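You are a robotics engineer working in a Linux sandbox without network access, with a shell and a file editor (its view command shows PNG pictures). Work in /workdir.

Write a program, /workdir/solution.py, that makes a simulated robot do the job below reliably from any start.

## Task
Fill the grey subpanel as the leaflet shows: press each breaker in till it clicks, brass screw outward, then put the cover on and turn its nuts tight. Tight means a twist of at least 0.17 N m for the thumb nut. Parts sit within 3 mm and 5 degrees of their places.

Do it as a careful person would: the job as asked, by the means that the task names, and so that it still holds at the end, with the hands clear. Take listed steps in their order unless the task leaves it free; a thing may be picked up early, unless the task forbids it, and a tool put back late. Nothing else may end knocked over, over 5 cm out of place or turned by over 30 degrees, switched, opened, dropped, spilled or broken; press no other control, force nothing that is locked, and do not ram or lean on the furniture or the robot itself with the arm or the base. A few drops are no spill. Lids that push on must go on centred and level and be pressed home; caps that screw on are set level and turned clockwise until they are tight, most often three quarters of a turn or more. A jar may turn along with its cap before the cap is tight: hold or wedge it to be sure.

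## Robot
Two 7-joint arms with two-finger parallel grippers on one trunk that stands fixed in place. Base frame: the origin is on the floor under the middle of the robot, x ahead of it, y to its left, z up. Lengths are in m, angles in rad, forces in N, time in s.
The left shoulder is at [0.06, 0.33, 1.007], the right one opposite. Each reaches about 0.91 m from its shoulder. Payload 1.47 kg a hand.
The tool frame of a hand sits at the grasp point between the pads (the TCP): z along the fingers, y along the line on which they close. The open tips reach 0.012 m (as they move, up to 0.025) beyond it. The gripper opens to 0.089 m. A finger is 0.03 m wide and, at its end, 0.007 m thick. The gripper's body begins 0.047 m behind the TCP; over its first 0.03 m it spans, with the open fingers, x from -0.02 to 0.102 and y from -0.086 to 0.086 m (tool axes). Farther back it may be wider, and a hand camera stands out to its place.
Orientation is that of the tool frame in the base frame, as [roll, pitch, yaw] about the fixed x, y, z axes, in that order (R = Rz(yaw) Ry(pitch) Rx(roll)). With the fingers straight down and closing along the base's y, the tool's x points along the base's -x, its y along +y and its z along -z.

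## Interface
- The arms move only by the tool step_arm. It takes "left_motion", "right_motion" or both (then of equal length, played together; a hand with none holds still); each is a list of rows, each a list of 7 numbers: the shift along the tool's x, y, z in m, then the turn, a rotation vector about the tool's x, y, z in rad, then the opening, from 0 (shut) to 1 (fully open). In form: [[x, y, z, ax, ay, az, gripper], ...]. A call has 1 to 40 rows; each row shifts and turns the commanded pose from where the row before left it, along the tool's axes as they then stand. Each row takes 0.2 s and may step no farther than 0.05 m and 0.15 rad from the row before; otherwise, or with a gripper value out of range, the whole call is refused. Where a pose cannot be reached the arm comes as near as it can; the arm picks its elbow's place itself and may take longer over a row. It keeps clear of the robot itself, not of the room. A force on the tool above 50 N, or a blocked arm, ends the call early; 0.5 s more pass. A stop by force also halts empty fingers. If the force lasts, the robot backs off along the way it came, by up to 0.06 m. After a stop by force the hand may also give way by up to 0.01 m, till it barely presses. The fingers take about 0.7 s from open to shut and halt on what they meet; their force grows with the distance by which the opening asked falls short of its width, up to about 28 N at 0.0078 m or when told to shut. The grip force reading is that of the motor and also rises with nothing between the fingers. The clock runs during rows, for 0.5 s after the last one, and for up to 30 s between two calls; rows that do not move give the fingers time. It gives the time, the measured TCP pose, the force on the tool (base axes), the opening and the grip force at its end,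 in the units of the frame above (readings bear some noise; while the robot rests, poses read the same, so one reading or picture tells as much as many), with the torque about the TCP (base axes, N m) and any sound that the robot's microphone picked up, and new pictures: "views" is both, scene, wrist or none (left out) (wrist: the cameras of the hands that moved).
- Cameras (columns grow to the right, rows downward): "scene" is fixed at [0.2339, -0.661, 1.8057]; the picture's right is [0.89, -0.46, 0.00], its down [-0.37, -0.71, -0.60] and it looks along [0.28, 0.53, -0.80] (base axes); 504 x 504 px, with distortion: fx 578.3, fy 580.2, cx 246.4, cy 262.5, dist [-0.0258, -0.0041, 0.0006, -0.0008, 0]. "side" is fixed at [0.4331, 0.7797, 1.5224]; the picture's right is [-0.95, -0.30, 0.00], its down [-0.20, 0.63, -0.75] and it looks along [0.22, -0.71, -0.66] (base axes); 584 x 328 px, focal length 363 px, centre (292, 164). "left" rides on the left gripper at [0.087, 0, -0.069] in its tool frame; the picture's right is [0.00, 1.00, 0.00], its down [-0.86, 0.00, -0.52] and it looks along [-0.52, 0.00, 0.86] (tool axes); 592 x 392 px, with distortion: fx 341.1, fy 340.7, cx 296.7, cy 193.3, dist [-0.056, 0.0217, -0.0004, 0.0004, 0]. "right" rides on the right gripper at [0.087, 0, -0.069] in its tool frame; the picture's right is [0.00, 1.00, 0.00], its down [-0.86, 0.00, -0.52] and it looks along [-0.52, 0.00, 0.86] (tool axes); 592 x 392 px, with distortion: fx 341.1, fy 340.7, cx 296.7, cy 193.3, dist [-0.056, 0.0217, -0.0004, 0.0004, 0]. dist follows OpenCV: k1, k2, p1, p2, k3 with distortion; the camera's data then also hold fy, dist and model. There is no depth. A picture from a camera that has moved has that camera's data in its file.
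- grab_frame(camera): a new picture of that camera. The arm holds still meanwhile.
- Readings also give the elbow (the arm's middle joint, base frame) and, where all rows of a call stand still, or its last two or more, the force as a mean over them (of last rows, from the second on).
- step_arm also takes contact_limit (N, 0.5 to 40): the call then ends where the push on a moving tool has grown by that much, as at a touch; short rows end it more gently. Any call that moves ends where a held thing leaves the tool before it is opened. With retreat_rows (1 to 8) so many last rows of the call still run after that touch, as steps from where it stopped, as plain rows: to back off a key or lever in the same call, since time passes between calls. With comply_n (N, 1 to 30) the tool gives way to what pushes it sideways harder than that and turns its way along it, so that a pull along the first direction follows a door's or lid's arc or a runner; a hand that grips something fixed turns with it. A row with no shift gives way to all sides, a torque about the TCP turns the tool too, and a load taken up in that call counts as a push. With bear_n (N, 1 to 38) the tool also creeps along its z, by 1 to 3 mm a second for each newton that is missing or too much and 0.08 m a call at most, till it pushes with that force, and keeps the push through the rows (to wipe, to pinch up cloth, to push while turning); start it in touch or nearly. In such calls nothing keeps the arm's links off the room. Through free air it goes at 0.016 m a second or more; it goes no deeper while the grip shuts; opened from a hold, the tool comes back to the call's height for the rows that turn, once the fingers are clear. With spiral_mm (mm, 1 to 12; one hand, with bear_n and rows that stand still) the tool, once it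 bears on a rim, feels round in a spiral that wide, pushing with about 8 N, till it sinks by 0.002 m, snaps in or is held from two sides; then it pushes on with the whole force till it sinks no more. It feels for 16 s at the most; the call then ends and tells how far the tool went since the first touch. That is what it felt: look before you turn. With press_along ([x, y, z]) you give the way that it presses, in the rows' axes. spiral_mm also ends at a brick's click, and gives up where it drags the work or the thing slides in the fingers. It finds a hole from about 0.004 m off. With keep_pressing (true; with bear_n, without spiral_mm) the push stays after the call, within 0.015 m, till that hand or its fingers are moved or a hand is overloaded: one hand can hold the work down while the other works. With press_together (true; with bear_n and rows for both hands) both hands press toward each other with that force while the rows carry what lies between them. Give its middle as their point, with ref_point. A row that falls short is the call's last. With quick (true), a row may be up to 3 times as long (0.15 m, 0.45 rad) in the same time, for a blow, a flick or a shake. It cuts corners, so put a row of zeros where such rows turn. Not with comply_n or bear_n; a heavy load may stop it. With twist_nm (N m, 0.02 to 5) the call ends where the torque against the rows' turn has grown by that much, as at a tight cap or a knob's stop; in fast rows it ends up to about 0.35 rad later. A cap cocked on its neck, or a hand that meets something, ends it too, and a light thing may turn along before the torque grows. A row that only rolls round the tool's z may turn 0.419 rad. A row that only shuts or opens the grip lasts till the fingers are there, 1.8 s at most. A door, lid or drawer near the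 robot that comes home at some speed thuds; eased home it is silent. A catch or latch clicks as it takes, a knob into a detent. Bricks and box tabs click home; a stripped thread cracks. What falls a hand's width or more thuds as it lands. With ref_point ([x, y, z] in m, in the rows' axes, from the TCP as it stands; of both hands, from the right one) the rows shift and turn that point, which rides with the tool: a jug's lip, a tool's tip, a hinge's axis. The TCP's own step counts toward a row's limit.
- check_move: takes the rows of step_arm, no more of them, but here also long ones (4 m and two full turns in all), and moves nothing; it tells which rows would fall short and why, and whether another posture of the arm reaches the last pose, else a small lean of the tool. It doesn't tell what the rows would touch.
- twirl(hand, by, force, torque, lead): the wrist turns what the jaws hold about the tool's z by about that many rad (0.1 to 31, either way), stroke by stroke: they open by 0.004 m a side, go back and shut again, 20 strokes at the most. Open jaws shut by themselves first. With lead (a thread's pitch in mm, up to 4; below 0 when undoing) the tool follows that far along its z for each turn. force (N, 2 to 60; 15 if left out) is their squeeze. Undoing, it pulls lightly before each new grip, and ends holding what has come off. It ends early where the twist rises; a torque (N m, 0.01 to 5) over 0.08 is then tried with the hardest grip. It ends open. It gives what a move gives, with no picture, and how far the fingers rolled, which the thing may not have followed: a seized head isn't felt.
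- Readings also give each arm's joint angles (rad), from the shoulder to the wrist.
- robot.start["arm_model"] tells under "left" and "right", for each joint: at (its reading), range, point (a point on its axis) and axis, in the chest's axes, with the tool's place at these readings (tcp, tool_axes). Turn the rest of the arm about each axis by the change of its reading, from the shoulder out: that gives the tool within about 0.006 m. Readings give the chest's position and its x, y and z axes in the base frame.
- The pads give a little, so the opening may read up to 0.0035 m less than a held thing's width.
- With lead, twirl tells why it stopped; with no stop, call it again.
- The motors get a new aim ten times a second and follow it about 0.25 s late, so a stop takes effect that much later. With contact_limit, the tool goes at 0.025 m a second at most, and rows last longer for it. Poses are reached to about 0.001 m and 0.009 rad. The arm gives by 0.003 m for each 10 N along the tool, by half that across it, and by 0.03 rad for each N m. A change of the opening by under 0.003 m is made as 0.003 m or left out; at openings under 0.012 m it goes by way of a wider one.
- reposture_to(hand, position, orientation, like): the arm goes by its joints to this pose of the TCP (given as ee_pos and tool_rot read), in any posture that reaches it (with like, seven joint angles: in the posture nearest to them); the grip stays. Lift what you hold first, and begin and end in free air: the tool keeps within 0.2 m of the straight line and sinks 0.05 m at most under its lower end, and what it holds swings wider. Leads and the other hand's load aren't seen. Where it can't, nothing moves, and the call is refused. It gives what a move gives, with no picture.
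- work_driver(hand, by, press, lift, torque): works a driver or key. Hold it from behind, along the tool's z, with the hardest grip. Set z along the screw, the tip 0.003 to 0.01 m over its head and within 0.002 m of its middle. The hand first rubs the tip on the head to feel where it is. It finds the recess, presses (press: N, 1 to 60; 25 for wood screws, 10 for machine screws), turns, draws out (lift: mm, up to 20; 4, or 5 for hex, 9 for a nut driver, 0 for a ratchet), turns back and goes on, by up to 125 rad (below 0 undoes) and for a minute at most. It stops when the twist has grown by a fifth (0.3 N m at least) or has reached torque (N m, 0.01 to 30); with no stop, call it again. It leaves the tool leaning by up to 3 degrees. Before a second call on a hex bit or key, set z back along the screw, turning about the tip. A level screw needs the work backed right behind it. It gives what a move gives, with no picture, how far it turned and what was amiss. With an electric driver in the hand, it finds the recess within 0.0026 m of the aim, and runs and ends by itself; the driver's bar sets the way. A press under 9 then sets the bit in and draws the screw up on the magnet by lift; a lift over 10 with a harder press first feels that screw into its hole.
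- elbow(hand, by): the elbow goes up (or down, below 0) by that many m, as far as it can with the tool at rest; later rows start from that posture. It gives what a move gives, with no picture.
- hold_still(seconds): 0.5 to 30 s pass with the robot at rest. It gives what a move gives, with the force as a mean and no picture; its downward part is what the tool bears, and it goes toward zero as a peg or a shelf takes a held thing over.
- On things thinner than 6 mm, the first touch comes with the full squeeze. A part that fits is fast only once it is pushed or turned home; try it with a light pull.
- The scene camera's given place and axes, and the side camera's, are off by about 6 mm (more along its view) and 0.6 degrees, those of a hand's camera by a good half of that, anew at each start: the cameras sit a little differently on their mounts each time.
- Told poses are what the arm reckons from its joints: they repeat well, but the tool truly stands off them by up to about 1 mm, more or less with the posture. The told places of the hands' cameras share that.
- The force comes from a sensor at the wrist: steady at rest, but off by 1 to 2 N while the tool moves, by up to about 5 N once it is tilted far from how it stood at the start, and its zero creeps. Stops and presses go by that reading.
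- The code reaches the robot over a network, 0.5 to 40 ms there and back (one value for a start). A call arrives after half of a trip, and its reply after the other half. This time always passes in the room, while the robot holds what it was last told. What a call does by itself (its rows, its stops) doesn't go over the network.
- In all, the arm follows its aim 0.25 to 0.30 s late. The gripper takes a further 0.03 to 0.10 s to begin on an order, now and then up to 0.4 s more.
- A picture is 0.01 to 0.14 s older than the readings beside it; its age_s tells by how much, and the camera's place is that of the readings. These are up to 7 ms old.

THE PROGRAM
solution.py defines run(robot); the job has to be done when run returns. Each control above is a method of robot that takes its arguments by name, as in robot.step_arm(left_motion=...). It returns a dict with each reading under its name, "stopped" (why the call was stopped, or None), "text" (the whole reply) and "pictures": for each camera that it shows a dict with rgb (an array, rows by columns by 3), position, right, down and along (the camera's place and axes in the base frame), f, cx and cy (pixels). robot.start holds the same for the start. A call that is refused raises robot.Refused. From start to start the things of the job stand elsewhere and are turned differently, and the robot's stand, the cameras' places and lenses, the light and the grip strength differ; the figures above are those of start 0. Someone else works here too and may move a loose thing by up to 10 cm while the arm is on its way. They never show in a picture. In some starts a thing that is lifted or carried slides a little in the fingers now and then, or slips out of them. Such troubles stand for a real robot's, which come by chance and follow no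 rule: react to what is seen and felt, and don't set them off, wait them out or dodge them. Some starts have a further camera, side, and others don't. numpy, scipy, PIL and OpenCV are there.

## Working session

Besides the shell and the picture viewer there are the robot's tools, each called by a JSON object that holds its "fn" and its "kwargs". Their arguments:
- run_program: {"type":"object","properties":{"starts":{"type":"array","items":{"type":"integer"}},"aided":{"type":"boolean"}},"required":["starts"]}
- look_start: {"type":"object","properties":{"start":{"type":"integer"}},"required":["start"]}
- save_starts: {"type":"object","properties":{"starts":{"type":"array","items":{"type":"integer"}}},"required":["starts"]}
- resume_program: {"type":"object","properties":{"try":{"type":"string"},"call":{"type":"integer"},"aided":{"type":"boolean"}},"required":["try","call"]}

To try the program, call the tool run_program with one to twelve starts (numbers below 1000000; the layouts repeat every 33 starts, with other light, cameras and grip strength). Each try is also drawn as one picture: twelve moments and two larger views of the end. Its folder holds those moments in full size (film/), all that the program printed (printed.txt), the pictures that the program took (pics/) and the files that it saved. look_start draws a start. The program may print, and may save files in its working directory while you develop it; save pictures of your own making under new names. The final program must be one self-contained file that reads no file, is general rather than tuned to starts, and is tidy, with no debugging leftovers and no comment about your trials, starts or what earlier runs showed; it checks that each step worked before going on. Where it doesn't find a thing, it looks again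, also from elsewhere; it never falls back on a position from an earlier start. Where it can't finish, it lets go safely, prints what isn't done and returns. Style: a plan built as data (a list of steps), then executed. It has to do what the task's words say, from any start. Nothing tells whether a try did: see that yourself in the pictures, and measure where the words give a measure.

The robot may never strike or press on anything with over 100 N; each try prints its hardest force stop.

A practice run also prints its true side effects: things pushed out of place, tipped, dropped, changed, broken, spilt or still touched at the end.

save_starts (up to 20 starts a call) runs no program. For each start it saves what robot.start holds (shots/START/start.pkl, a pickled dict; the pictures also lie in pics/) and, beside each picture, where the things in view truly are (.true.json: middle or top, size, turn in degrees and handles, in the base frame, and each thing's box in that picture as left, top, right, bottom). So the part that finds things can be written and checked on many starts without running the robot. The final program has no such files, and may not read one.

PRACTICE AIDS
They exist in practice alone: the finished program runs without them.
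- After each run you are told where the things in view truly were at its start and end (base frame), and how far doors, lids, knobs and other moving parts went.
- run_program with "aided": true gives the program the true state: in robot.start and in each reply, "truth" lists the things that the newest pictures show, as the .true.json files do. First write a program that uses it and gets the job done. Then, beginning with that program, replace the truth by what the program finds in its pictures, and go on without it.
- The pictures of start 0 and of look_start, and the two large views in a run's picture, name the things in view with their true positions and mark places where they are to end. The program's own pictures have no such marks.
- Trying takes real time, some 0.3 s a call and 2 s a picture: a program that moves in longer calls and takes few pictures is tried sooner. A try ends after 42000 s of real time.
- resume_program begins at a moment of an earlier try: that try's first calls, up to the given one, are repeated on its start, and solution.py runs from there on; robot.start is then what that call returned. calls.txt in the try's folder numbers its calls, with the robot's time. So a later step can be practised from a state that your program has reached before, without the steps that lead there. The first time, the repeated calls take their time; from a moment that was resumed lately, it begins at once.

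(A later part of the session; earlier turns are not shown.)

```bash
cd /workdir; cat src/e_planner.py
```

```text
# ---------------------------------------------------------------- choosing grasps and places

GRASP = np.dtype([("hold", float, (4, 4)), ("width", float), ("opening", float), ("cost", float)])
MARGIN = 2 * MM
LET_GO = 6 * MM
BENCH_DROP = 0.012
NUT_OPENING = 0.035
PAD = grid(np.arange(-14.25, 15, 1.5), 0, np.arange(-41.25, 0, 1.5)) * MM


def grips(kind):
    """Where a kind may be gripped: points between the pads, closing axes, width, spare opening and penalty."""
    across, lengthwise, upended = [UPRIGHT], [spin(Z, 90)], [spin(X, 90)]
    if kind == "cover":
        return [([(0, 0, 24)], lengthwise, 12, 20, 0)]
    if kind == "nut":
        return [([(0, 0, 10)], [spin(Z, turn) for turn in range(0, 180, 10)], 22, 14, 0),
                ([(0, 0, 10)], [spin(Z, turn) @ shift(0.012, 0, 0) for turn in range(0, 360, 20)], 22, 14, 3)]
    width = POLES[kind] * PITCH - 0.5
    return [(grid((-5, 0, 5), 0, 57), across, width, 9, 0), (grid((-20, 0, 20), 0, 38), across, width, 9, 1),
            ([(0, 0, 38)], lengthwise, 76, 10, 3), ([(0, 0, 60)], lengthwise, 40, 9, 3),
            ([(-11, 0, 32.1)], upended, NOSE_TOP, 10, 3), (grid((-2, 8, 18), 0, 72), across, width - 12.1, 9, 3)]


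@cache
def all_grasps(kind):
    ways = []
    for points, axes, width, spare, penalty in grips(kind):
        for point, axis, turn, lean in itertools.product(points, axes, (0, 180), range(-180, 180, 5)):
            hold = shift(np.array(point) * MM) @ axis @ leaning(turn, lean) @ shift(0, 0, 0.012 - tip(width * MM))
            ways += [(hold, width * MM, (width + spare) * MM, penalty),
                     (hold, width * MM, (width + 0.55 * spare) * MM, penalty + 1)]
    return np.array(ways, GRASP)


def looseness(thing, way):
    """How poorly a grasp holds, by how much of the pads bears and how far that is from the thing's middle."""
    firm, costs = {"nut": 50, "cover": 250}.get(thing.kind, 450), []
    for side in (-1, 1):
        points = place(way["hold"], PAD + [0, side * (way["width"] / 2 - MM), tip(way["width"])])
        points = points[thing.shape.depth(points) > 0]
        if len(points) < 4:
            return np.inf
        lever = (thing.pose[:3, :3] @ (points.mean(0) - thing.shape.centre))[:2]
        costs.append(np.sqrt(max(1, firm / (2.25 * len(points)))) * (1.5 + norm(lever) / 0.02) - 1.5)
    return max(costs)


def grasps(thing, scene):
    """The ways to take a thing as it lies, each as deep as its surroundings allow.

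    Where the closing axis slopes, the hand comes in at that slope, so the clearance is found in a tipped frame.
    """
    ways = all_grasps(thing.kind)
    tools = thing.pose @ ways["hold"]
    from_above = (tools[:, 2, 2] < -0.5) & (np.abs(tools[:, 2, 1]) < 0.6)
    ways, tools = ways[from_above], tools[from_above]
    slopes = np.round(upward(tools) * 12) / 12
    for slope in np.unique(slopes, axis=0):
        which = (slopes == slope).all(1)
        axis = np.cross(slope, Z)
        tipping = nudge(UPRIGHT, np.r_[0, 0, 0, axis * np.arctan(norm(axis)) / max(norm(axis), 1e-9)], thing.centre)
        terrain = scene.terrain(tipping=tipping)
        for _ in range(3):
            short = MARGIN - terrain.room(tipping @ tools[which], ways["opening"][which])
            tools[which, :3, 3] += upward(tools[which]) * short.clip(min=0)[:, None] / norm(slope)
        ways["cost"][which] += np.where(short < MARGIN / 2, (norm(axis) / 0.35) ** 2, np.inf)
    ways["hold"] = inv(thing.pose) @ tools
    ways = ways[scene.terrain(thing).room(tools, ways["width"]) > 0]
    return priced(ways, ways["cost"] + [looseness(thing, way) for way in ways])


@cache
def free_grasps(kind, attitude):
    """The grasps of a kind that lies alone in one of its attitudes (0 is upright)."""
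    scene = Scene(Counter())
    scene.things = [Thing(kind, resting(kind, attitude, (0.7, 0), 0, scene.level))]
    return grasps(scene.things[0], scene)


def resting(kind, attitude, spot, turn, level):
    shape, pose = SHAPES[kind], spin(Z, turn) @ [UPRIGHT, *TOPPLED[kind]][attitude]
    middle = place(pose, shape.centre)
    return shift(spot[0] - middle[0], spot[1] - middle[1], level - place(pose, shape.corners)[:, 2].min()) @ pose


def alike(thing, pose, step):
    """The pose, and for a round thing also those that differ from it by turns of so many degrees about its axis."""
    return [pose @ spin(Z, turn) for turn in range(0, 360, step if thing.shape.round else 360)]


def landing(arm, ways, pose, terrain, drop=0, most=40):
    """The costs of these grasps with their thing at a pose. The fingers may let go up to drop above it."""
    tools = pose @ ways["hold"]
    costs = np.where(np.abs(tools[:, 2, 1]) < 0.13, ways["cost"] + arm.strain(tools), np.inf)
    best = np.argsort(costs)[:min(most, np.isfinite(costs).sum())]
    short = (MARGIN / 2 - terrain.room(tools[best], ways["width"][best] + LET_GO)).clip(min=0)
    total = np.full(len(ways), np.inf)
    total[best] = np.where(short <= drop + MARGIN / 2, costs[best] + short / max(drop, MARGIN), np.inf)
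    return total


def priced(ways, costs):
    ways = ways[np.isfinite(costs)]
    ways["cost"] = costs[np.isfinite(costs)]
    return ways


def cheapest(takes):
    return min(ways["cost"].min(initial=np.inf) for ways in takes.values())


@dataclass
class Hop:
    """One carry: which arm takes which thing how, and where to."""
    cost: float
    arm: Arm
    thing: Thing
    grasp: np.void
    goal: np.ndarray
    final: bool


class Planner:
    def __init__(self, scene, arms):
        self.scene, self.arms = scene, arms
        self.chance = np.random.default_rng(0)
        self.doubt = 0
        self.worktop = None

    def note_worktop(self):
        """Things may be set down among where they first stood."""
        self.worktop = ConvexHull(np.vstack([place(t.pose, t.shape.corners)[:, :2] for t in self.scene.things])).equations

    def inset(self, points):
        """How far within the worktop each point lies."""
        return -(points[..., :2] @ self.worktop[:, :2].T + self.worktop[:, 2]).max(-1)

    def exposure(self, pose):
        """The cost of setting a thing down near the worktop's edge."""
        return max(0, 0.1 - self.inset(pose[:3, 3])) / 0.025

    def takes(self, thing, without=()):
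        """For each arm, the ways it can take a thing. Doubt after setbacks makes it try other ways."""
        if thing.shape.round:
            thing.pose = thing.pose @ spin(Z, -np.degrees(np.arctan2(*thing.pose[2, :2])))
        scene = copy.copy(self.scene)
        scene.things = [thing, *(other for other in scene.others(thing) if other not in without)]
        ways = grasps(thing, scene)
        costs = ways["cost"] + self.doubt * self.chance.random(len(ways))
        return {arm: priced(ways, costs + arm.strain(thing.pose @ ways["hold"])) for arm in self.arms}

    def direct(self, thing, takes, seats, drop):
        terrain = self.scene.terrain(thing)
        for (arm, ways), seat in itertools.product(takes.items(), seats):
            costs = landing(arm, ways, seat, terrain, drop, most=400 // len(seats) + 20) + 10 * (tilt(thing.pose) > 45)
            yield from (Hop(costs[k], arm, thing, ways[k], seat, True) for k in np.argsort(costs)[:3])

    def spots(self, thing, attitude, count):
        """Free places on the bench for a thing, with a wide berth as long as there are enough of those."""
        terrain, rest = self.scene.terrain(thing), self.scene.rest.pose
        places = BENCH[terrain.bare(BENCH, 20) & (self.inset(BENCH) > 0.01)]
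        found = [rest] if thing.kind == "cover" and (thing.held or not close(thing.pose, rest, 0.005, 2)) else []
        for berth, spot in itertools.product((18, 6), self.chance.permutation(np.tile(places, (4, 1)))):
            pose = resting(thing.kind, attitude, spot, self.chance.uniform(0, 360), self.scene.level)
            points = place(pose, thing.shape.points[::5])
            if terrain.bare(points, berth).all() and self.inset(points).min() > -0.008:
                found.append(pose)
            if len(found) == count:
                break
        return found

    def staged(self, thing, takes, seats, drop, away_from=None):
        """Hops to the bench, rated also by how well the thing could go on from there to a seat or to its feet."""
        terrain = self.scene.terrain(thing)
        upright = tilt(thing.pose) < 45
        for attitude in range(1 if upright else 1 + len(TOPPLED[thing.kind])):
            onward, ways = {}, free_grasps(thing.kind, attitude)
            for arm in self.arms:
                if attitude:
                    costs = ways["cost"] + 30 + (145 - tilt(ways["hold"])).clip(min=0) / 2
                else:
                    costs = np.min([ways["cost"] + np.inf] + [landing(arm, ways, seat, terrain, drop, 400)
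                                                             for seat in seats[::4]], 0)
                onward[arm] = priced(ways, costs)
            for spot in self.spots(thing, attitude, 150 if attitude else 500):
                if away_from and norm(spot[:3, 3] - away_from.pose[:3, 3]) < 0.13:
                    continue
                later = min(landing(arm, onward[arm], spot, terrain, most=12).min(initial=np.inf if seats or attitude else 0)
                            for arm in self.arms)
                later += self.exposure(spot) + norm(spot[:3, 3] - thing.pose[:3, 3])
                for (arm, ways), goal in itertools.product(takes.items(), alike(thing, spot, 60 if attitude else 360)):
                    if len(ways) and np.isfinite(later):
                        costs = landing(arm, ways, goal, terrain, BENCH_DROP, most=12)
                        yield Hop(costs.min() + later + 3, arm, thing, ways[costs.argmin()], goal, False)

    def next_hop(self, things, seats, drop):
        """Straight to a seat if that is easy, else by way of the bench, else a neighbour is set aside first."""
        takes = {thing: self.takes(thing) for thing in things}
        hop = self.first_feasible(h for t in things for h in self.direct(t, takes[t], seats, drop))
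        if not hop or hop.cost > 5:
            easiest = sorted(things, key=lambda thing: cheapest(takes[thing]))
            hops = [h for t in easiest[:2] for h in self.staged(t, takes[t], seats, drop)]
            hop = self.first_feasible(hops + [hop] * bool(hop))
        return hop or self.making_room(things[0])

    def making_room(self, thing):
        """A hop that takes away a neighbour which keeps the hand from a thing, if there is one."""
        near = sorted((other for other in self.scene.loose() if other is not thing and other.kind != "cover"),
                      key=lambda other: norm(other.centre - thing.centre))[:5]
        for count in range(len(near) + 1):
            if np.isfinite(cheapest(self.takes(thing, near[:count]))):
                return count and self.first_feasible(self.staged(near[count - 1], self.takes(near[count - 1]), [], 0, thing))
        return None

    def drags(self, thing):
        """Ways to draw a thing clear: the cost, the arm, the pose of its shut fingers on the thing's top, the shift."""
        whole, rest, points = self.scene.terrain(), self.scene.terrain(thing), thing.points
        spots = thing.centre + grid(*[np.linspace(-0.6, 0.6, 7) * thing.shape.radius] * 2, 0)
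        spots[:, 2] = whole.height(spots, 1)
        rims = spots[:, None] + grid(both(0.003), both(0.003), 0)
        spots = spots[(whole.height(rims, 0) > np.maximum(spots[:, 2:] - 0.007, rest.height(rims, 0))).all(1)]
        hands = np.array([pinch(np.zeros(3), *angles, 0) for angles in grid(range(0, 360, 15), range(5, 58, 10))])
        tools = np.array([shift(spot) @ hands for spot in spots]).reshape(-1, 4, 4)
        base = np.repeat(norm((spots - thing.centre)[:, :2], axis=1) / 0.01, len(hands))
        base[whole.room(tools, 0) < -0.003] = np.inf
        for turn, length in grid(range(0, 360, 30), (0.02, 0.05)):
            way = place(spin(Z, turn), X) * length
            sunk = [(rest.height(points + part * way, 0) > points[:, 2] + 0.003).mean() for part in (0, 0.3, 0.6, 1)]
            hemmed = (rest.height(points + way, 25) > points[:, 2].min() + 0.01).mean()
            later = 300 * (max(sunk) - sunk[0]) + 10 * hemmed + self.exposure(shift(way) @ thing.pose)
            for arm in self.arms:
                costs = later + base + (arm.strain(tools) + arm.strain(shift(way) @ tools)) / 4
                best = np.argsort(costs)[:min(200, np.isfinite(costs).sum())]
                free = np.all([rest.room(shift(part * way) @ tools[best], 0) > 0.002 for part in (0, 0.5, 1)], 0)
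                yield from ((costs[k] + self.doubt * self.chance.random(), arm, tools[k], way) for k in best[free][:1])

    def drag(self, thing):
        """The arm, tool pose and shift of an easy drag after which the thing can best be taken."""
        def outlook(option):
            return option[0] + min(30, cheapest(self.takes(Thing(thing.kind, shift(option[3]) @ thing.pose), [thing])))

        for _, arm, tool, way in sorted(sorted(self.drags(thing), key=lambda option: option[0])[:10], key=outlook):
            if arm.can_visit(tool, shift(way) @ tool):
                return arm, tool, way
        raise Setback(f"there is no way to take the {thing.kind}")

    @staticmethod
    def first_feasible(hops):
        for hop in sorted((hop for hop in hops if np.isfinite(hop.cost)), key=lambda hop: hop.cost)[:25]:
            if hop.arm.can_visit(hop.thing.pose @ hop.grasp["hold"], hop.goal @ hop.grasp["hold"]):
                return hop
        return None

    def resting_place(self, arm):
        """Where an arm can best set down what it holds."""
        thing, terrain = arm.load, self.scene.terrain(arm.load)
        way = np.array([(arm.hold, arm.width, arm.width, 0)], GRASP)
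        options = [(landing(arm, way, goal, terrain, BENCH_DROP)[0] + 5 * bool(attitude) + self.exposure(spot), goal)
                   for attitude in range(1 + len(TOPPLED[thing.kind])) for spot in self.spots(thing, attitude, 200)
                   for goal in alike(thing, spot, 10 if attitude else 360)]
        cost, spot = min(options, key=lambda option: option[0], default=(np.inf, None))
        if np.isinf(cost):
            raise Setback(f"there is nowhere to set the {thing.kind} down")
        return spot

    def pressing(self, thing, arms):
        """The arm, and the pose of its shut fingers in a thing's frame, for pressing on it (beside a toggle)."""
        places, top = ((0,), NUT_TOP) if thing.kind == "nut" else ((-2, -6, -10, -13), NOSE_TOP)
        ways = grid(places, range(0, 360, 10), range(12, 40, 3))
        holds = np.array([pinch((x * MM, 0, top * MM), turn, lean, 0) for x, turn, lean in ways])
        tools = thing.pose @ holds
        base = np.where(self.scene.terrain().room(tools, 0) > -0.3 * MM, np.abs(ways[:, 0]) / 6, np.inf)
        costs = np.array([base + arm.strain(tools) + np.abs(arm.winding(tools)[1]) / 90 for arm in arms])
        costs += np.arange(len(arms))[:, None] + self.doubt * self.chance.random(costs.shape)
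        if np.isinf(costs.min()):
            raise Setback(f"the {thing.kind} is out of reach")
        which, way = np.unravel_index(costs.argmin(), costs.shape)
        return arms[which], holds[way]

    def strokes(self, nut, seat):
        """The arm, its hold on a nut, and the widest clockwise sweep of headings in which it can turn it."""
        terrain, options = self.scene.terrain(nut), []
        for arm, lean in itertools.product(self.arms, range(10, 40, 3)):
            hold = pinch((-0.0025 / np.tan(np.radians(lean)), 0, 0.003), 0, lean, 0.022)
            turns = np.arange(100, -101, -5) + arm.winding(seat @ hold)[0] - np.degrees(offset(UPRIGHT, seat)[5])
            tools = np.array([seat @ spin(Z, turn) @ hold for turn in turns])
            fine = (arm.strain(tools) < 3) & (arm.slack(tools) > 0.015) & (terrain.room(tools, NUT_OPENING) > MM)
            for ok, run in itertools.groupby(zip(fine, turns), key=lambda pair: pair[0]):
                sweep = [turn for _, turn in run]
                options += [(len(sweep) - lean / 4, arm, hold, sweep)] * int(ok and len(sweep) > 6)
        if not options:
            raise Setback("the nut is out of reach")
        return max(options, key=lambda option: option[0])[1:]
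```

```bash
cd /workdir; cat src/f_job.py
```

```text
# ---------------------------------------------------------------- the job

ATTEMPTS = 12
SNUG, TIGHT, TIGHT_ENOUGH = 0.12, 0.26, 0.19   # N m
HARDEST_PRESS = 45   # N
NEAR, FAR = -1, 1

# Views as x, y to the arm's side, turn and lean; and as turn and lean about one point.
OVERVIEW = [(0.65, 0.44, 0, 31), (0.83, 0.36, 0, 40), (0.71, 0.28, 0, 40), (0.56, 0.28, 0, 31),
            (0.56, 0.20, 15, 31), (0.77, 0.16, 0, 40), (0.63, 0.07, 5, 31)]
ROUND_PANEL = [(-32, 31), (-67, 28), (0, 46), (48, 33), (0, 14)]
ROUND_THING = [(-65, 8), (0, 48), (60, 8)]


@dataclass(frozen=True)
class Fit:
    """How a kind goes onto its seat. Heights are above the seat."""
    gates: tuple     # heights at which it is lined up anew
    within: float    # how exactly
    home: float      # a touch below this height means that it is on
    drop: float      # the fingers may let go this high where they have no room
    push: float      # N
    pace: float      # the length of a row on the way down
    groping: tuple   # how far it is moved aside, along x and y, after a snag


FITS = {kind: Fit((0.054, 0.014), 0.45 * MM, 0.003, 0.027, 4, 0.005, (1.3 * MM, 0.7 * MM)) for kind in POLES}
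FITS.update(cover=Fit((0.022,), 0.6 * MM, 0.002, 0, 7, 0.004, (0.9 * MM, 0.9 * MM)),
            nut=Fit((0.016,), 0.4 * MM, 0.014, 0, 2, 0.001, (1.1 * MM, 1.1 * MM)))
GROPING = np.array([(0, 0), (0, 0), (1, 0), (-1, 0), (0, 1), (0, -1), (1, 1), (-1, -1), (1, -1), (-1, 1), (2, 0), (-2, 0)])


@dataclass(frozen=True, eq=False)
class Step:
    words: str
    action: str
    kind: str = None
    seat: np.ndarray = None   # in the panel's frame


def breaker_step(kind, row, slot):
    """Slots count from the cable gland's end; a two-pole breaker also takes the next one."""
    seat = shift(row * 39.3 * MM, (5 - slot - POLES[kind] / 2) * PITCH * MM, 11.3 * MM) @ spin(Z, 90 - 90 * row)
    return Step(f"press the {kind} breaker into slot {slot} of the {'far' if row == FAR else 'near'} row",
                "fit_breaker", kind, seat)


LEAFLET = [("main", NEAR, 1),
           ("double", FAR, 3), ("double", FAR, 7),
           ("red", FAR, 2), ("red", FAR, 6), ("red", NEAR, 4), ("red", NEAR, 3),
           ("blue", FAR, 1), ("blue", NEAR, 7), ("blue", NEAR, 5), ("blue", NEAR, 8),
           ("white", FAR, 5), ("white", NEAR, 6)]

PLAN = [Step("find the panel", "find_panel"),
        Step("find the parts", "find_parts"),
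        *(breaker_step(*entry) for entry in LEAFLET),
        Step("put the cover on", "fit_cover", "cover", shift(0, 0, RIM * MM)),
        *(Step(f"turn nut {k + 1} tight", "fit_nut", "nut", shift((stud + (RIM + COVER_THICK) * Z) * MM))
          for k, stud in enumerate(STUDS))]


class Job:
    def __init__(self, robot):
        self.scene = Scene(Counter(step.kind for step in PLAN if step.kind))
        self.arms = left, right = [Arm(robot, name, self.scene) for name in ("left", "right")]
        left.partner, right.partner = right, left
        self.planner = Planner(self.scene, self.arms)
        self.views, self.focus, self.attempt = [], None, 0

    def carry_out(self, step):
        """Try a step until it has worked. Tells whether it has."""
        for self.attempt in range(ATTEMPTS):
            self.planner.doubt = 0.7 * max(0, self.attempt - 1)
            try:
                if self.attempt and step.kind:
                    self.recover()
                getattr(self, step.action)(step)
                return True
            except Setback as setback:
                print(f"{step.words}: {setback}")
        return False

    def finish(self):
        """Set down whatever is still held and take the hands clear."""
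        for action, arm in itertools.product((self.empty, self.empty, Arm.stand_by), self.arms):
            try:
                action(arm)
            except Setback as setback:
                print(f"clearing up: {setback}")

    def handy(self, point):
        """The arms, the one that is handier for a point first."""
        return sorted(self.arms, key=lambda arm: norm(arm.shoulder - point) + 0.05 * arm.parked)

    # Looking

    def elsewhere(self, spread):
        """An offset that makes each new attempt look from somewhere else."""
        return self.planner.chance.uniform(-1, 1, np.shape(spread)) * spread * (self.attempt > 1)

    def overview(self, arm):
        return [arm.look_at(np.array([x, y * arm.side, self.scene.level]) + self.elsewhere([0.04, 0.06, 0]),
                            turn + self.elsewhere(30), lean, 0.35) for x, y, turn, lean in OVERVIEW]

    def look_round(self, arm, point, angles, distance):
        return [arm.look_at(point, turn + self.elsewhere(15), lean, distance) for turn, lean in angles]

    def find_panel(self, step):
        self.views = []
        for arm in self.arms:
            arm.mount[:] = np.eye(4)
            views = self.overview(arm)
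            if arm is self.arms[0]:
                self.scene.find_panel(views)
            self.views += views
            views = views[-2:] + self.look_round(arm, self.scene.panel.pose[:3, 3], ROUND_PANEL, 0.25)
            self.scene.calibrate(views)
            arm.centre_on_pads(views)

    def find_parts(self, step):
        if self.attempt:
            self.views = [view for arm in self.arms for view in self.overview(arm)]
        self.scene.discover(self.views, BENCH, thorough=self.attempt > 2)
        if self.scene.missing():
            raise Setback(f"not yet seen: {dict(self.scene.missing())}")
        self.planner.note_worktop()
        self.scene.furnish()

    def examine(self, point, distance, radius):
        views = self.look_round(self.handy(point)[0], point, ROUND_THING, distance)
        self.scene.review(views)
        self.scene.discover(views, BENCH[norm(BENCH - point[:2], axis=1) < radius], thorough=True)

    def recover(self):
        """Empty the hands and see how things now lie: where the setback was, and if need be everywhere."""
        for arm in self.arms:
            self.empty(arm)
        known = list(self.scene.things)
        if self.focus is not None:
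            self.examine(self.focus, 0.26, 0.15)
        if self.scene.missing() or self.attempt % 3 == 0:
            views = [view for arm in sorted(self.arms, key=lambda arm: arm.parked) for view in self.overview(arm)]
            self.scene.review(views)
            self.scene.discover(views, BENCH, thorough=True)
        for thing in self.scene.loose():
            if thing not in known and thing in self.scene.things and thing.kind != "cover":
                self.scene.forget(thing)
                self.examine(thing.centre, 0.19, 0.025)

    # Carrying

    def seat(self, step):
        return self.scene.panel.pose @ step.seat

    def seated(self, step, distance, degrees):
        """The loose thing of a step's kind that sits on its seat, if any."""
        for thing in self.scene.loose(step.kind):
            miss = offset(thing.pose, self.seat(step), thing.shape.centre)
            if thing.shape.round:
                miss[2:] = max(0, -miss[2] - (STUD_TOP - RIM - COVER_THICK) * MM), np.radians(tilt(thing.pose)), 0, 0
            if norm(miss[:3]) < distance and norm(miss[3:]) < np.radians(degrees):
                return thing
        return None

    def pick(self, hop):
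        arm, thing, hold = hop.arm, hop.thing, hop.grasp["hold"].copy()
        self.focus = thing.centre
        planned = {other: other.pose for other in self.scene.loose() if norm(other.centre - thing.centre) < 0.1}
        goal = thing.pose @ hold
        height = (arm.aloft(goal) - goal)[2, 3]
        arm.travel(drawn_back(goal, height), hop.grasp["opening"])
        if height > 0.07 and arm.touch(drawn_back(goal, 0.06), 6):
            raise Setback("the hand met something")
        view = arm.look()
        if evidence(thing, [view], self.scene.others(thing))[2] > 0.1 and not self.scene.follow(thing, [view]):
            self.scene.forget(thing)
        self.scene.review([view])
        if any(other not in self.scene.things or norm(place(pose, other.shape.centre) - other.centre) > 0.005
               or (not other.shape.round and not close(pose, other.pose, 0.01, 5)) for other, pose in planned.items()):
            raise Setback("things do not lie as they did")
        if thing.shape.round:
            thing.pose = shift(thing.centre - place(planned[thing], thing.shape.centre)) @ planned[thing]
        goal = thing.pose @ hold
        arm.settle(drawn_back(goal, (arm.pose - goal)[2, 3]), 0.8 * MM)
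        if arm.touch(goal, 4):
            if (arm.pose - goal)[2, 3] > 0.003:
                raise Setback("the fingers met something")
            arm.move(drawn_back(arm.pose, 1.5 * MM))
        else:
            arm.settle(goal, 0.6 * MM)
        arm.grip(0)
        if not -0.004 < arm.width - hop.grasp["width"] < 0.002:
            self.scene.forget(thing)
            raise Setback(f"the fingers did not close on the {thing.kind}")
        error = offset(UPRIGHT, inv(goal) @ arm.pose) * [1, 0, 1, 0, 1, 0]
        arm.take(thing, hold @ nudge(UPRIGHT, error, np.zeros(3)))
        if arm.move(up(arm.aim, 0.03), step=0.008):
            raise Setback(f"the {thing.kind} did not come up")

    def carry_inward(self, arm):
        """A nut that falls from high up rolls far. So it goes low to the panel's side, away from the bench's edge."""
        front = self.scene.panel.pose[0, 3] - PANEL_HALF[0]
        x, y, _ = arm.load.centre
        aside = self.scene.panel.pose[1, 3] + arm.side * (PANEL_HALF[1] + 0.09) - y
        corner, end = (shift(ahead, aside, 0) @ arm.aim for ahead in (min(0, front - 0.045 - x), front + 0.04 - x))
        poses = np.array(arm.line(arm.aim, corner, 0.03) + arm.line(corner, end, 0.03))
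        room = self.scene.terrain(arm.load).room(shift(0.004, 0, 0) @ poses, arm.width)
        if x < front and room.min() > 0.004 and np.isfinite(arm.strain(poses)).all():
            arm.follow(poses)

    def inspect(self, arm):
        """Take a picture and see in it how the load now sits between the fingers."""
        view = arm.look()
        self.scene.follow_held(arm.load, view)
        arm.hold = inv(arm.load.pose) @ arm.pose
        return view

    def let_go(self, arm):
        thing = arm.release()
        arm.grip(arm.width + LET_GO)
        arm.move(drawn_back(arm.aim, (arm.aloft(arm.aim) - arm.aim)[2, 3]))
        return thing

    def set_down(self, arm, goal):
        self.focus = place(goal, arm.load.shape.centre)
        arm.travel(goal @ arm.hold)
        self.scene.review([self.inspect(arm)])
        arm.settle(arm.aloft(goal @ arm.hold), MM)
        if arm.touch(up(goal @ arm.hold, -0.006), 3 + 4 * (arm.load.kind == "cover")):
            if (arm.load.pose - goal)[2, 3] > 0.03:
                raise Setback(f"something is in the way of the {arm.load.kind}")
        thing = self.let_go(arm)
        thing.pose = goal
        view = arm.look()
        if not self.scene.follow(thing, [view]) or evidence(thing, [view], self.scene.others(thing))[0] < SURE - 0.05:
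            self.scene.forget(thing)
            raise Setback(f"the {thing.kind} did not stay where it was put")

    def empty(self, arm):
        """Set down what a hand holds, or note where it was lost; or free what the fingers have only shut on."""
        if arm.load:
            arm.load_width = None
            arm.grip(0)
            arm.load_width = arm.width
        if arm.load and arm.width > 0.003:
            self.set_down(arm, self.planner.resting_place(arm))
        elif arm.load:
            thing = arm.release()
            self.focus = np.r_[thing.centre[:2], self.scene.level + 0.03]
            self.scene.forget(thing)
        elif arm.opening == 0 and arm.width > 0.003:
            arm.grip(arm.width + LET_GO)

    def drag(self, thing):
        """Draw a thing along under the shut finger tips."""
        arm, tool, way = self.planner.drag(thing)
        self.focus = thing.centre + way / 2
        arm.travel(tool, 0)
        self.scene.forget(thing)
        if arm.touch(up(tool, -0.008), 3) and (arm.pose - tool)[2, 3] < 0.008:
            arm.move(up(arm.pose, -0.002))
            arm.touch(shift(way) @ arm.aim, 12)

    def fetch(self, step):
        """Get a thing for a step into a hand that can take it to its seat. Gives the arm and that seat."""
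        for _ in range(8):
            strays = [thing for thing in self.scene.loose() if self.scene.on_panel(thing)]
            things = strays[:1] or self.scene.loose(step.kind)
            if not things:
                raise Setback(f"no {step.kind} is to be seen")
            seats = alike(things[0], self.seat(step), 15) if things[0].kind == step.kind else []
            hop = self.planner.next_hop(things, seats, FITS[step.kind].drop)
            if not hop:
                self.drag(things[0])
                raise Setback(f"the {things[0].kind} had to be drawn clear")
            seat = inv(self.scene.panel.pose) @ hop.goal
            self.pick(hop)
            if hop.thing.shape.round:
                self.carry_inward(hop.arm)
            if hop.final:
                return hop.arm, seat
            self.set_down(hop.arm, hop.goal)
        raise Setback(f"the {step.kind} will not come to hand")

    def caught(self, arm):
        """Whether the load resists a small push to either side, as a nut does once it is over its stud."""
        start, pushes = arm.aim, []
        for side in (-1, 1):
            arm.follow([start @ shift(0, side * 0.003, 0)], still=2)
            pushes.append(arm.force @ start[:3, 1])
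        arm.follow([start], still=1)
        return pushes[0] - pushes[1] > 3

    def lower(self, arm, seat):
        """Bring the load down onto a seat of the panel, lining it up at each gate and after each snag."""
        thing, fit, snags = arm.load, FITS[arm.load.kind], 0
        self.focus = place(self.scene.panel.pose @ seat, thing.shape.centre)
        arm.travel(self.scene.panel.pose @ seat @ arm.hold)
        for _ in range(2 * len(GROPING)):
            self.scene.sight_panel(self.inspect(arm))
            goal = self.scene.panel.pose @ shift(*GROPING[snags] * fit.groping, 0) @ seat
            if thing.shape.round:
                goal = goal @ spin(Z, np.degrees(offset(goal, thing.pose)[5]))
            goal = goal @ arm.hold
            height = (arm.pose - goal)[2, 3]
            floor = MARGIN - self.scene.terrain(thing).room(goal[None], arm.width + LET_GO)[0]
            if floor > max(fit.drop + 0.006, fit.home):
                raise Setback(f"the fingers have no room to put the {thing.kind} down")
            arm.settle(up(goal, height), fit.within, place(inv(arm.hold), thing.shape.corners))
            lowest = floor if floor > fit.home else -0.006
            if height < lowest + 0.003:
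                return
            gate = max((gate for gate in fit.gates if floor + 0.004 < gate < height - 0.004), default=lowest)
            touched = arm.touch(up(goal, gate), fit.push, fit.pace)
            if thing.shape.round:
                if touched and self.caught(arm):
                    return
            elif (arm.pose - goal)[2, 3] < max(fit.home, floor + (0.002 if touched else -0.004)):
                return
            if touched or gate < 0:
                snags += 1
                if snags == len(GROPING):
                    break
                arm.move(up(arm.pose, max(0.005, fit.home - (arm.pose - goal)[2, 3])))
        raise Setback(f"the {thing.kind} does not go down onto its seat")

    def bring(self, step, distance, degrees):
        """See to it that a thing sits on a step's seat, and give that thing."""
        if not self.seated(step, distance, degrees):
            arm, seat = self.fetch(step)
            self.lower(arm, seat)
            thing = self.let_go(arm)
            thing.pose = up(self.seat(step), 0.0065 * thing.shape.round)
            view = arm.look()
            self.scene.sight_panel(view)
            there = self.scene.follow(thing, [view], FLAT if thing.shape.round else FREE)
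            if not there or not self.seated(step, distance, degrees):
                self.scene.forget(thing)
                raise Setback(f"the {thing.kind} does not sit on its seat")
        return self.seated(step, distance, degrees)

    def feel_for(self, step, thing):
        """Touch a seated thing's top with shut fingers. Gives the arm, and by how much the top is too high."""
        thing.pose = self.seat(step)
        arm, hold = self.planner.pressing(thing, self.handy(thing.centre))
        arm.travel(self.seat(step) @ hold, 0)
        self.scene.sight_panel(arm.look())
        goal = self.seat(step) @ hold
        arm.move(up(goal, 0.014))
        arm.settle(up(goal, 0.014), 0.7 * MM)
        arm.touch(up(goal, -0.008), 3)
        return arm, (arm.pose - goal)[2, 3]

    # The steps

    def fit_breaker(self, step):
        thing = self.bring(step, 0.003, 3.5)
        arm, proud = self.feel_for(step, thing)
        if abs(proud) > 0.004:
            self.scene.forget(thing)
            raise Setback("the fingers did not find the breaker where it should be")
        if not self.press(arm):
            self.scene.forget(thing)
            raise Setback("the breaker did not click")
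        thing.pose, thing.fitted = up(self.seat(step), -1.1 * MM), True

    def press(self, arm):
        """Push down by steps, giving way to the side. Tells whether there was a snap."""
        start, rest, arm.sounds = arm.aim, arm.force, []
        outward = (start[:3, 3] - arm.shoulder) * [1, 1, 0]
        for deeper in [0.005] * 7 + [0.003]:
            push = arm.force - rest
            if "snap" in " ".join(arm.sounds) or push[2] > HARDEST_PRESS - 5:
                break
            if arm.follow([shift(push * [0.0002, 0.0002, 0] - deeper * (Z + 0.2 * outward / norm(outward))) @ arm.aim]):
                break
        arm.move(up(start, 0.01), step=0.01)
        return "snap" in " ".join(arm.sounds)

    def fit_cover(self, step):
        cover = self.bring(step, 0.002, 1)
        cover.pose, cover.fitted = self.seat(step), True

    def fit_nut(self, step):
        middle = place(self.scene.panel.pose, RIM * MM * Z)
        self.scene.sight_cover(self.handy(middle)[0].look_at(middle, 0, GAZE_LEAN, 0.26))
        nut = self.bring(step, 0.003, 15)
        self.screw_down(step, nut)
        if abs(self.feel_for(step, nut)[1]) > 0.003:
            self.scene.forget(nut)
            raise Setback("the nut is not down on the cover")
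        nut.pose, nut.fitted = self.seat(step), True

    def screw_down(self, step, nut):
        """Turn a nut clockwise, stroke by stroke: briskly until it is snug, then by feel until twice found tight."""
        arm, hold, sweep = self.planner.strokes(nut, self.seat(step))
        arm.travel(self.seat(step) @ spin(Z, sweep[len(sweep) // 2]) @ hold, NUT_OPENING)
        self.scene.sight_panel(arm.look())
        seat = up(self.seat(step), MM)

        def arc(first, last, degrees, sink=0):
            parts = np.linspace(0, 1, int(abs(last - first) / degrees) + 2)
            return [up(seat, -sink * part) @ spin(Z, first + part * (last - first)) @ hold for part in parts]

        start = seat @ spin(Z, sweep[0]) @ hold
        arm.travel(start)
        if arm.touch(start, 5):
            raise Setback("the fingers met something")
        snug, tight = False, 0
        for _ in range(4 + int(10 * 360 / (sweep[0] - sweep[-1]))):
            arm.settle(start, 0.8 * MM)
            rest = arm.twist(seat[:3, 3])
            arm.grip(0)
            if abs(arm.width - 0.021) > 0.003:
                self.scene.forget(nut)
                raise Setback("the nut is not between the fingers")
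            if snug:
                twist = self.wrench(arm, arc(sweep[0], sweep[-1], 4)[1:16], seat[:3, 3], rest)
                snug, tight = twist > SNUG, tight + (twist > TIGHT_ENOUGH)
            else:
                snug = arm.follow(arc(sweep[0], sweep[-1], 8.4, 0.0015)[1:], twist_nm=SNUG)
                arm.grip(NUT_OPENING)
            if tight == 2:
                return
            reached = min(sweep, key=lambda turn: norm(offset(arm.pose, seat @ spin(Z, turn) @ hold)[3:]))
            arm.follow(arc(reached, sweep[0], 22), still=1, quick=True)
        self.scene.forget(nut)
        raise Setback("the nut does not come tight")

    @staticmethod
    def wrench(arm, poses, axis, rest):
        """Turn on by small steps until the nut is tight, and let go. Gives the greatest twist, less the sensor's drift."""
        twists = [0]
        for pose in poses:
            if max(twists) < TIGHT and not arm.follow([pose], still=1):
                twists.append(arm.twist(axis) - rest)
        arm.grip(NUT_OPENING)
        return max(twists - np.linspace(0, arm.twist(axis) - rest, len(twists)))


def run(robot):
    job = Job(robot)
    undone = list(itertools.dropwhile(job.carry_out, PLAN))
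    job.finish()
    print("Not done: " + "; ".join(step.words for step in undone) if undone else "The subpanel is filled and closed.")
```

```bash
cd /workdir; cat dev/log.py dev/restore.py dev/x2.py; cat tmp/lg.sh tmp/lh.sh tmp/ed.py; ls runs
```

```text
# ======== development logging (not part of the program)
import pickle, sys, os, time, traceback
np.set_printoptions(precision=1, suppress=True, linewidth=200)
U = np.array([1000, 1000, 1000, 57.3, 57.3, 57.3])
D = dict(clock=0, n=0, truth=None, t0=time.time(), calls=0, job=None)
def L(*a): print('%5.0f c%d' % (D['clock'], D['calls']), *a)
def wrap(cls, name):
    def deco(f):
        old = getattr(cls, name); setattr(cls, name, lambda self, *a, **k: f(old, self, *a, **k))
    return deco
class Spy:
    def __init__(s, r): s.r = r; s.start = r.start; s.Refused = r.Refused
    def __getattr__(s, n):
        def call(**k):
            D['calls'] += 1; prev = D.get('prev', s.start)
            try: o = getattr(s.r, n)(**k)
            except s.r.Refused as e: L('   REFUSED', n, str(e)[:200]); raise
            D['clock'] = o.get('clock', D['clock']); D['truth'] = o.get('truth', D['truth']); D['last'] = o
            if n == 'check_move' and 'short' in o['text'] and any('short' in q for q in o): L('   check', o['text'][:170])
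            if n == 'reposture_to': L('   REPOSTURE', o.get('stopped'), k['hand'], np.degrees(prev[k['hand'] + '_joint angles']).round(), '>', np.degrees(o[k['hand'] + '_joint angles']).round())
            if 'clock' in o and n != 'check_move': D['prev'] = o
            if o.get('heard') or (o.get('stopped') and not k.get('contact_limit') and not k.get('twist_nm')) or 'left the' in str(o.get('stopped')): L('   !', o.get('heard') or '', str(o.get('stopped') or '')[:110])
            return o
        return call
def vs_truth(t):
    c = [u for u in D['truth'] or [] if t.kind in u['name']]
    if not c: return ''
    u = min(c, key=lambda u: norm(u['centre'] - t.centre)); return 'truth%s tilt %s' % ((u['centre'] - t.centre) * 1000, u['tilt'])
@wrap(Arm, 'look')
def _(old, a):
    before = a.pose; v = old(a); D['n'] += 1; D.setdefault('drift', []).append(norm((a.pose - before)[:3, 3]) * 1000); p = dict(D['last']['pictures'][a.name]); cv2.imwrite('v%03d.png' % D['n'], np.asarray(p.pop('rgb'))[..., ::-1])
    p.update(tool=a.pose, width=a.width, truth=D['last'].get('truth'), mount=a.mount.copy(), camera=a.name, datums=a.scene.datums, level=a.scene.level, hold=a.hold, calls=D['calls'], things=[(t.kind, t.pose, t.fitted, t.held) for t in a.scene.things])
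    pickle.dump(p, open('v%03d.pkl' % D['n'], 'wb')); return v
@wrap(Job, 'carry_out')
def _(old, j, step):
    L('STEP', step.words, 'real %.0f' % (time.time() - D['t0'])); D['step'] = step
    pickle.dump(dict(index=PLAN.index(step), things=[(t.kind, t.pose, t.fitted) for t in j.scene.things], datums=j.scene.datums, level=j.scene.level, mounts=[a.mount for a in j.arms], worktop=j.planner.worktop, middles=[a.middle for a in j.arms]), open('state%d.pkl' % D['calls'], 'wb'))
    return old(j, step)
@wrap(Job, 'recover')
def _(old, j):
    L(' RECOVER', j.attempt, 'v%d' % D['n']); old(j); L(' recovered; missing', dict(j.scene.missing()))
@wrap(Scene, 'calibrate')
def _(old, s, views):
    try: old(s, views)
    finally: L(' calib', offset(np.eye(4), s.panel.pose) * U, offset(np.eye(4), views[0].mount) * U, '%.2f' % evidence(s.panel, views)[0])
@wrap(Scene, 'credible')
def _(old, s, t, views, least):
    r = old(s, t, views, least)
    if r and D['step'].kind: L('  v%d found' % D['n'], t.kind, t.centre * 1000, 'tilt %.0f trust %.2f/%.1f' % (tilt(t.pose), trust(t, views, s.things), least), vs_truth(t), 'real %.0f' % (time.time() - D['t0']))
    return r
@wrap(Arm, 'centre_on_pads')
def _(old, a, v): old(a, v); L(' middle %.2f' % (a.middle[1, 3] * 1000))
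@wrap(Scene, 'sight_cover')
def _(old, s, v):
    old(s, v); c = [t for t in s.things if t.kind == 'cover'][0]; L('  cover at', offset(np.eye(4), inv(s.panel.pose) @ c.pose) * U, 'e%.2f' % evidence(c, [v], s.others(c))[0])
@wrap(Scene, 'follow_held')
def _(old, s, t, v):
    p = t.pose; old(s, t, v); d = offset(p, t.pose, t.shape.centre) * U
    L('  v%d' % D['n'], 'SLID' if norm(d) > 2.5 else 'held', t.kind, d, 'e%.2f c%.2f s%.2f' % evidence(t, [v], s.others(t)), 'tilt %.1f' % tilt(t.pose), vs_truth(t))
@wrap(Job, 'caught')
def _(old, j, a):
    D['F'] = []; r = old(j, a); L('  caught', r, D.pop('F')); return r
@wrap(Job, 'feel_for')
def _(old, j, *a): r = old(j, *a); L('  felt', r[0].name, '%.1f' % (r[1] * 1000)); return r
@wrap(Arm, 'twist')
def _(old, a, p): r = old(a, p); L('   twist %.3f' % r, 'F', a.force, 'g', D['last'][a.name + '_grasp_force'], 'turn %.0f' % a.winding(a.pose)[1]); return r
_w = Job.wrench
def _ww(*a): r = _w(*a); L('  wrench %.2f' % r); return r
Job.wrench = staticmethod(_ww)
@wrap(Scene, 'forget')
def _(old, s, t): L('  forget', t.kind, t.centre * 1000, vs_truth(t)); old(s, t)
@wrap(Scene, 'follow')
def _(old, s, t, views, give=FLAT):
    p = t.pose; r = old(s, t, views, give); name = {id(FLAT): 'flat', id(FREE): 'free', id(LEVEL): 'level'}.get(id(give), 'other')
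    x = ''
    if D['step'].kind and norm(t.pose[:3, 3] - (s.panel.pose @ D['step'].seat)[:3, 3]) < .015: x = 'seat%s' % (offset(np.eye(4), inv(s.panel.pose @ D['step'].seat) @ t.pose) * U)
    L('  v%d follow' % D['n'], name, t.kind, 'ok' if r else 'FAILED', offset(p, t.pose, t.shape.centre) * U, 'e%.2f c%.2f s%.2f' % evidence(t, views, s.others(t)), x, vs_truth(t)); return r
@wrap(Scene, 'sight_panel')
def _(old, s, v):
    old(s, v); L('  v%d panel' % D['n'], offset(s.datums[v.camera], s.panel.pose) * U, 'e%.2f' % evidence(s.panel, [v], s.things)[0])
@wrap(Job, 'pick')
def _(old, j, h):
    T = h.thing.pose @ h.grasp['hold']; G = h.goal @ h.grasp['hold']
    L(' HOP', h.thing.kind, h.thing.centre * 1000, 'tilt %.0f' % tilt(h.thing.pose), h.arm.name, 'final' if h.final else 'stage %s tilt %.0f' % (h.goal[:2, 3] * 1000, tilt(h.goal)), 'c%.1f w%.0f/%.0f lean %.0f>%.0f wind %.0f>%.0f slack %.0f>%.0f' % (h.cost, h.grasp['width'] * 1e3, h.grasp['opening'] * 1e3, 180 - tilt(T), 180 - tilt(G), h.arm.winding(T)[1], h.arm.winding(G)[1], h.arm.slack(T) * 1e3, h.arm.slack(G) * 1e3))
    old(j, h)
@wrap(Arm, 'touch')
def _(old, a, goal, *k):
    r = old(a, goal, *k); x = ''
    if a.load and D['step'].kind: x = 'seat%s' % (offset(np.eye(4), inv(a.scene.panel.pose @ D['step'].seat) @ a.load.pose) * U)
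    L('  touch', 'HIT' if r else 'free', (a.pose - goal)[:3, 3] * 1000, 'F', a.force, x, 'q', a.joints.round().astype(int)); return r
@wrap(Job, 'let_go')
def _(old, j, a):
    L('  let go seat', offset(np.eye(4), inv(a.scene.panel.pose @ D['step'].seat) @ a.load.pose) * U, 'F', a.force); return old(j, a)
@wrap(Arm, 'read')
def _(old, a, o):
    if 'snap' in str(o.get('heard')): L('  snap after F', a.force, 'now', np.array(o[a.name + '_wrist_force']))
    if 'torque grew' in str(o.get('stopped')): L('   twist stop', o['stopped'][:20])
    old(a, o)
    if 'F' in D: D['F'].append(round(float(a.force @ a.pose[:3, 1]), 1))
def run(robot):
    sys.stdout = open('log.txt', 'w', buffering=1)
    try:
        job = Job(Spy(robot)); D['job'] = job; plan = globals().get('prepare', lambda j: PLAN)(job)
        undone = list(itertools.dropwhile(job.carry_out, plan)); job.finish()
        L('END', [s.words for s in undone][:1], len(undone), 'drift', np.percentile(D['drift'], [50, 90, 100]), 'real %.0f' % (time.time() - D['t0']), 'cpu %.0f' % time.process_time(), 'rss', __import__('resource').getrusage(0).ru_maxrss // 1024)
    except Exception:
        traceback.print_exc(file=sys.stdout); undone = ['crash']
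    sys.stdout = sys.__stdout__; print('undone', len(undone))
def restore(j, run, state, view=None):
    d = '/workdir/runs/%s/' % run; p = pickle.load(open(d + 'state%d.pkl' % state, 'rb')); s = j.scene
    things = p['things'] if view is None else pickle.load(open(d + 'v%03d.pkl' % view, 'rb'))['things']
    s.things = [Thing(*t[:3]) for t in things]; s.panel = s.things[0]; s.datums = p['datums']; s.level = p['level']
    for a, m in zip(j.arms, p['mounts']): a.mount[:] = m
    for a, m in zip(j.arms, p.get('middles', [np.eye(4)] * 2)): a.middle = m; a.pose = a.aim = a.pose @ m
    j.planner.worktop = p['worktop']
    if 'battens' in p:
        j.planner.worktop = ConvexHull(p['worktop'].points).equations
        s.things += [Thing('rest', p['battens'], True), Thing('stand', shift(s.panel.pose[:3, 3]), True)]
    s.rest = [t for t in s.things if t.kind == 'rest'][0]
    D['calls'] = state; D['n'] = 500
    return p['index']
def prepare(j):
    i = restore(j, '020_start202', 838)
    a = j.arms[1]; m = shift(0, -0.3 * MM, 0); a.middle = m; a.pose = a.aim = a.pose @ m
    return PLAN[i:]
#!/bin/bash
# brief log
grep -vE "follow (flat|free|level) [a-z]+ ok|  v[0-9]+ (panel|held)|touch free|touch HIT|let go|   twist|  felt|snap|cover at" "$1" | cut -c1-${2:-190}
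#!/bin/bash
tmp/lg.sh $1 ${2:-150} | grep -vE "REPOSTURE|calib|middle|caught True|wrench" | awk '/STEP|HOP/{a[n++%3]=$0; next} {for(i=(n>1?n-1:0);i<n;i++) print a[i%3]; n=0; print}' | sed 's/press the //; s/; the commanded pose is now the measured one//'
def sub(f, a, b, n=1):
    s=open('/workdir/src/'+f).read(); assert s.count(a)==n, (f,a,s.count(a)); open('/workdir/src/'+f,'w').write(s.replace(a,b))
003_start1
004_start0
005_start0
006_start0
007_start0
008_start0
009_start0
010_start0
011_start0
012_start0
013_start0
014_start132
014_start33
014_start66
014_start99
015_start101
015_start102
015_start103
015_start104
015_start105
015_start106
015_start107
015_start108
016_start101
016_start102
016_start103
016_start104
017_start105
017_start106
017_start107
017_start108
018_start200
018_start201
018_start202
018_start203
018_start204
018_start205
018_start206
018_start207
018_start208
018_start209
019_start200
019_start206
020_start200
020_start201
020_start202
020_start203
021_start200
022_start202
023_start200
023_start201
023_start203
023_start204
023_start205
023_start206
```

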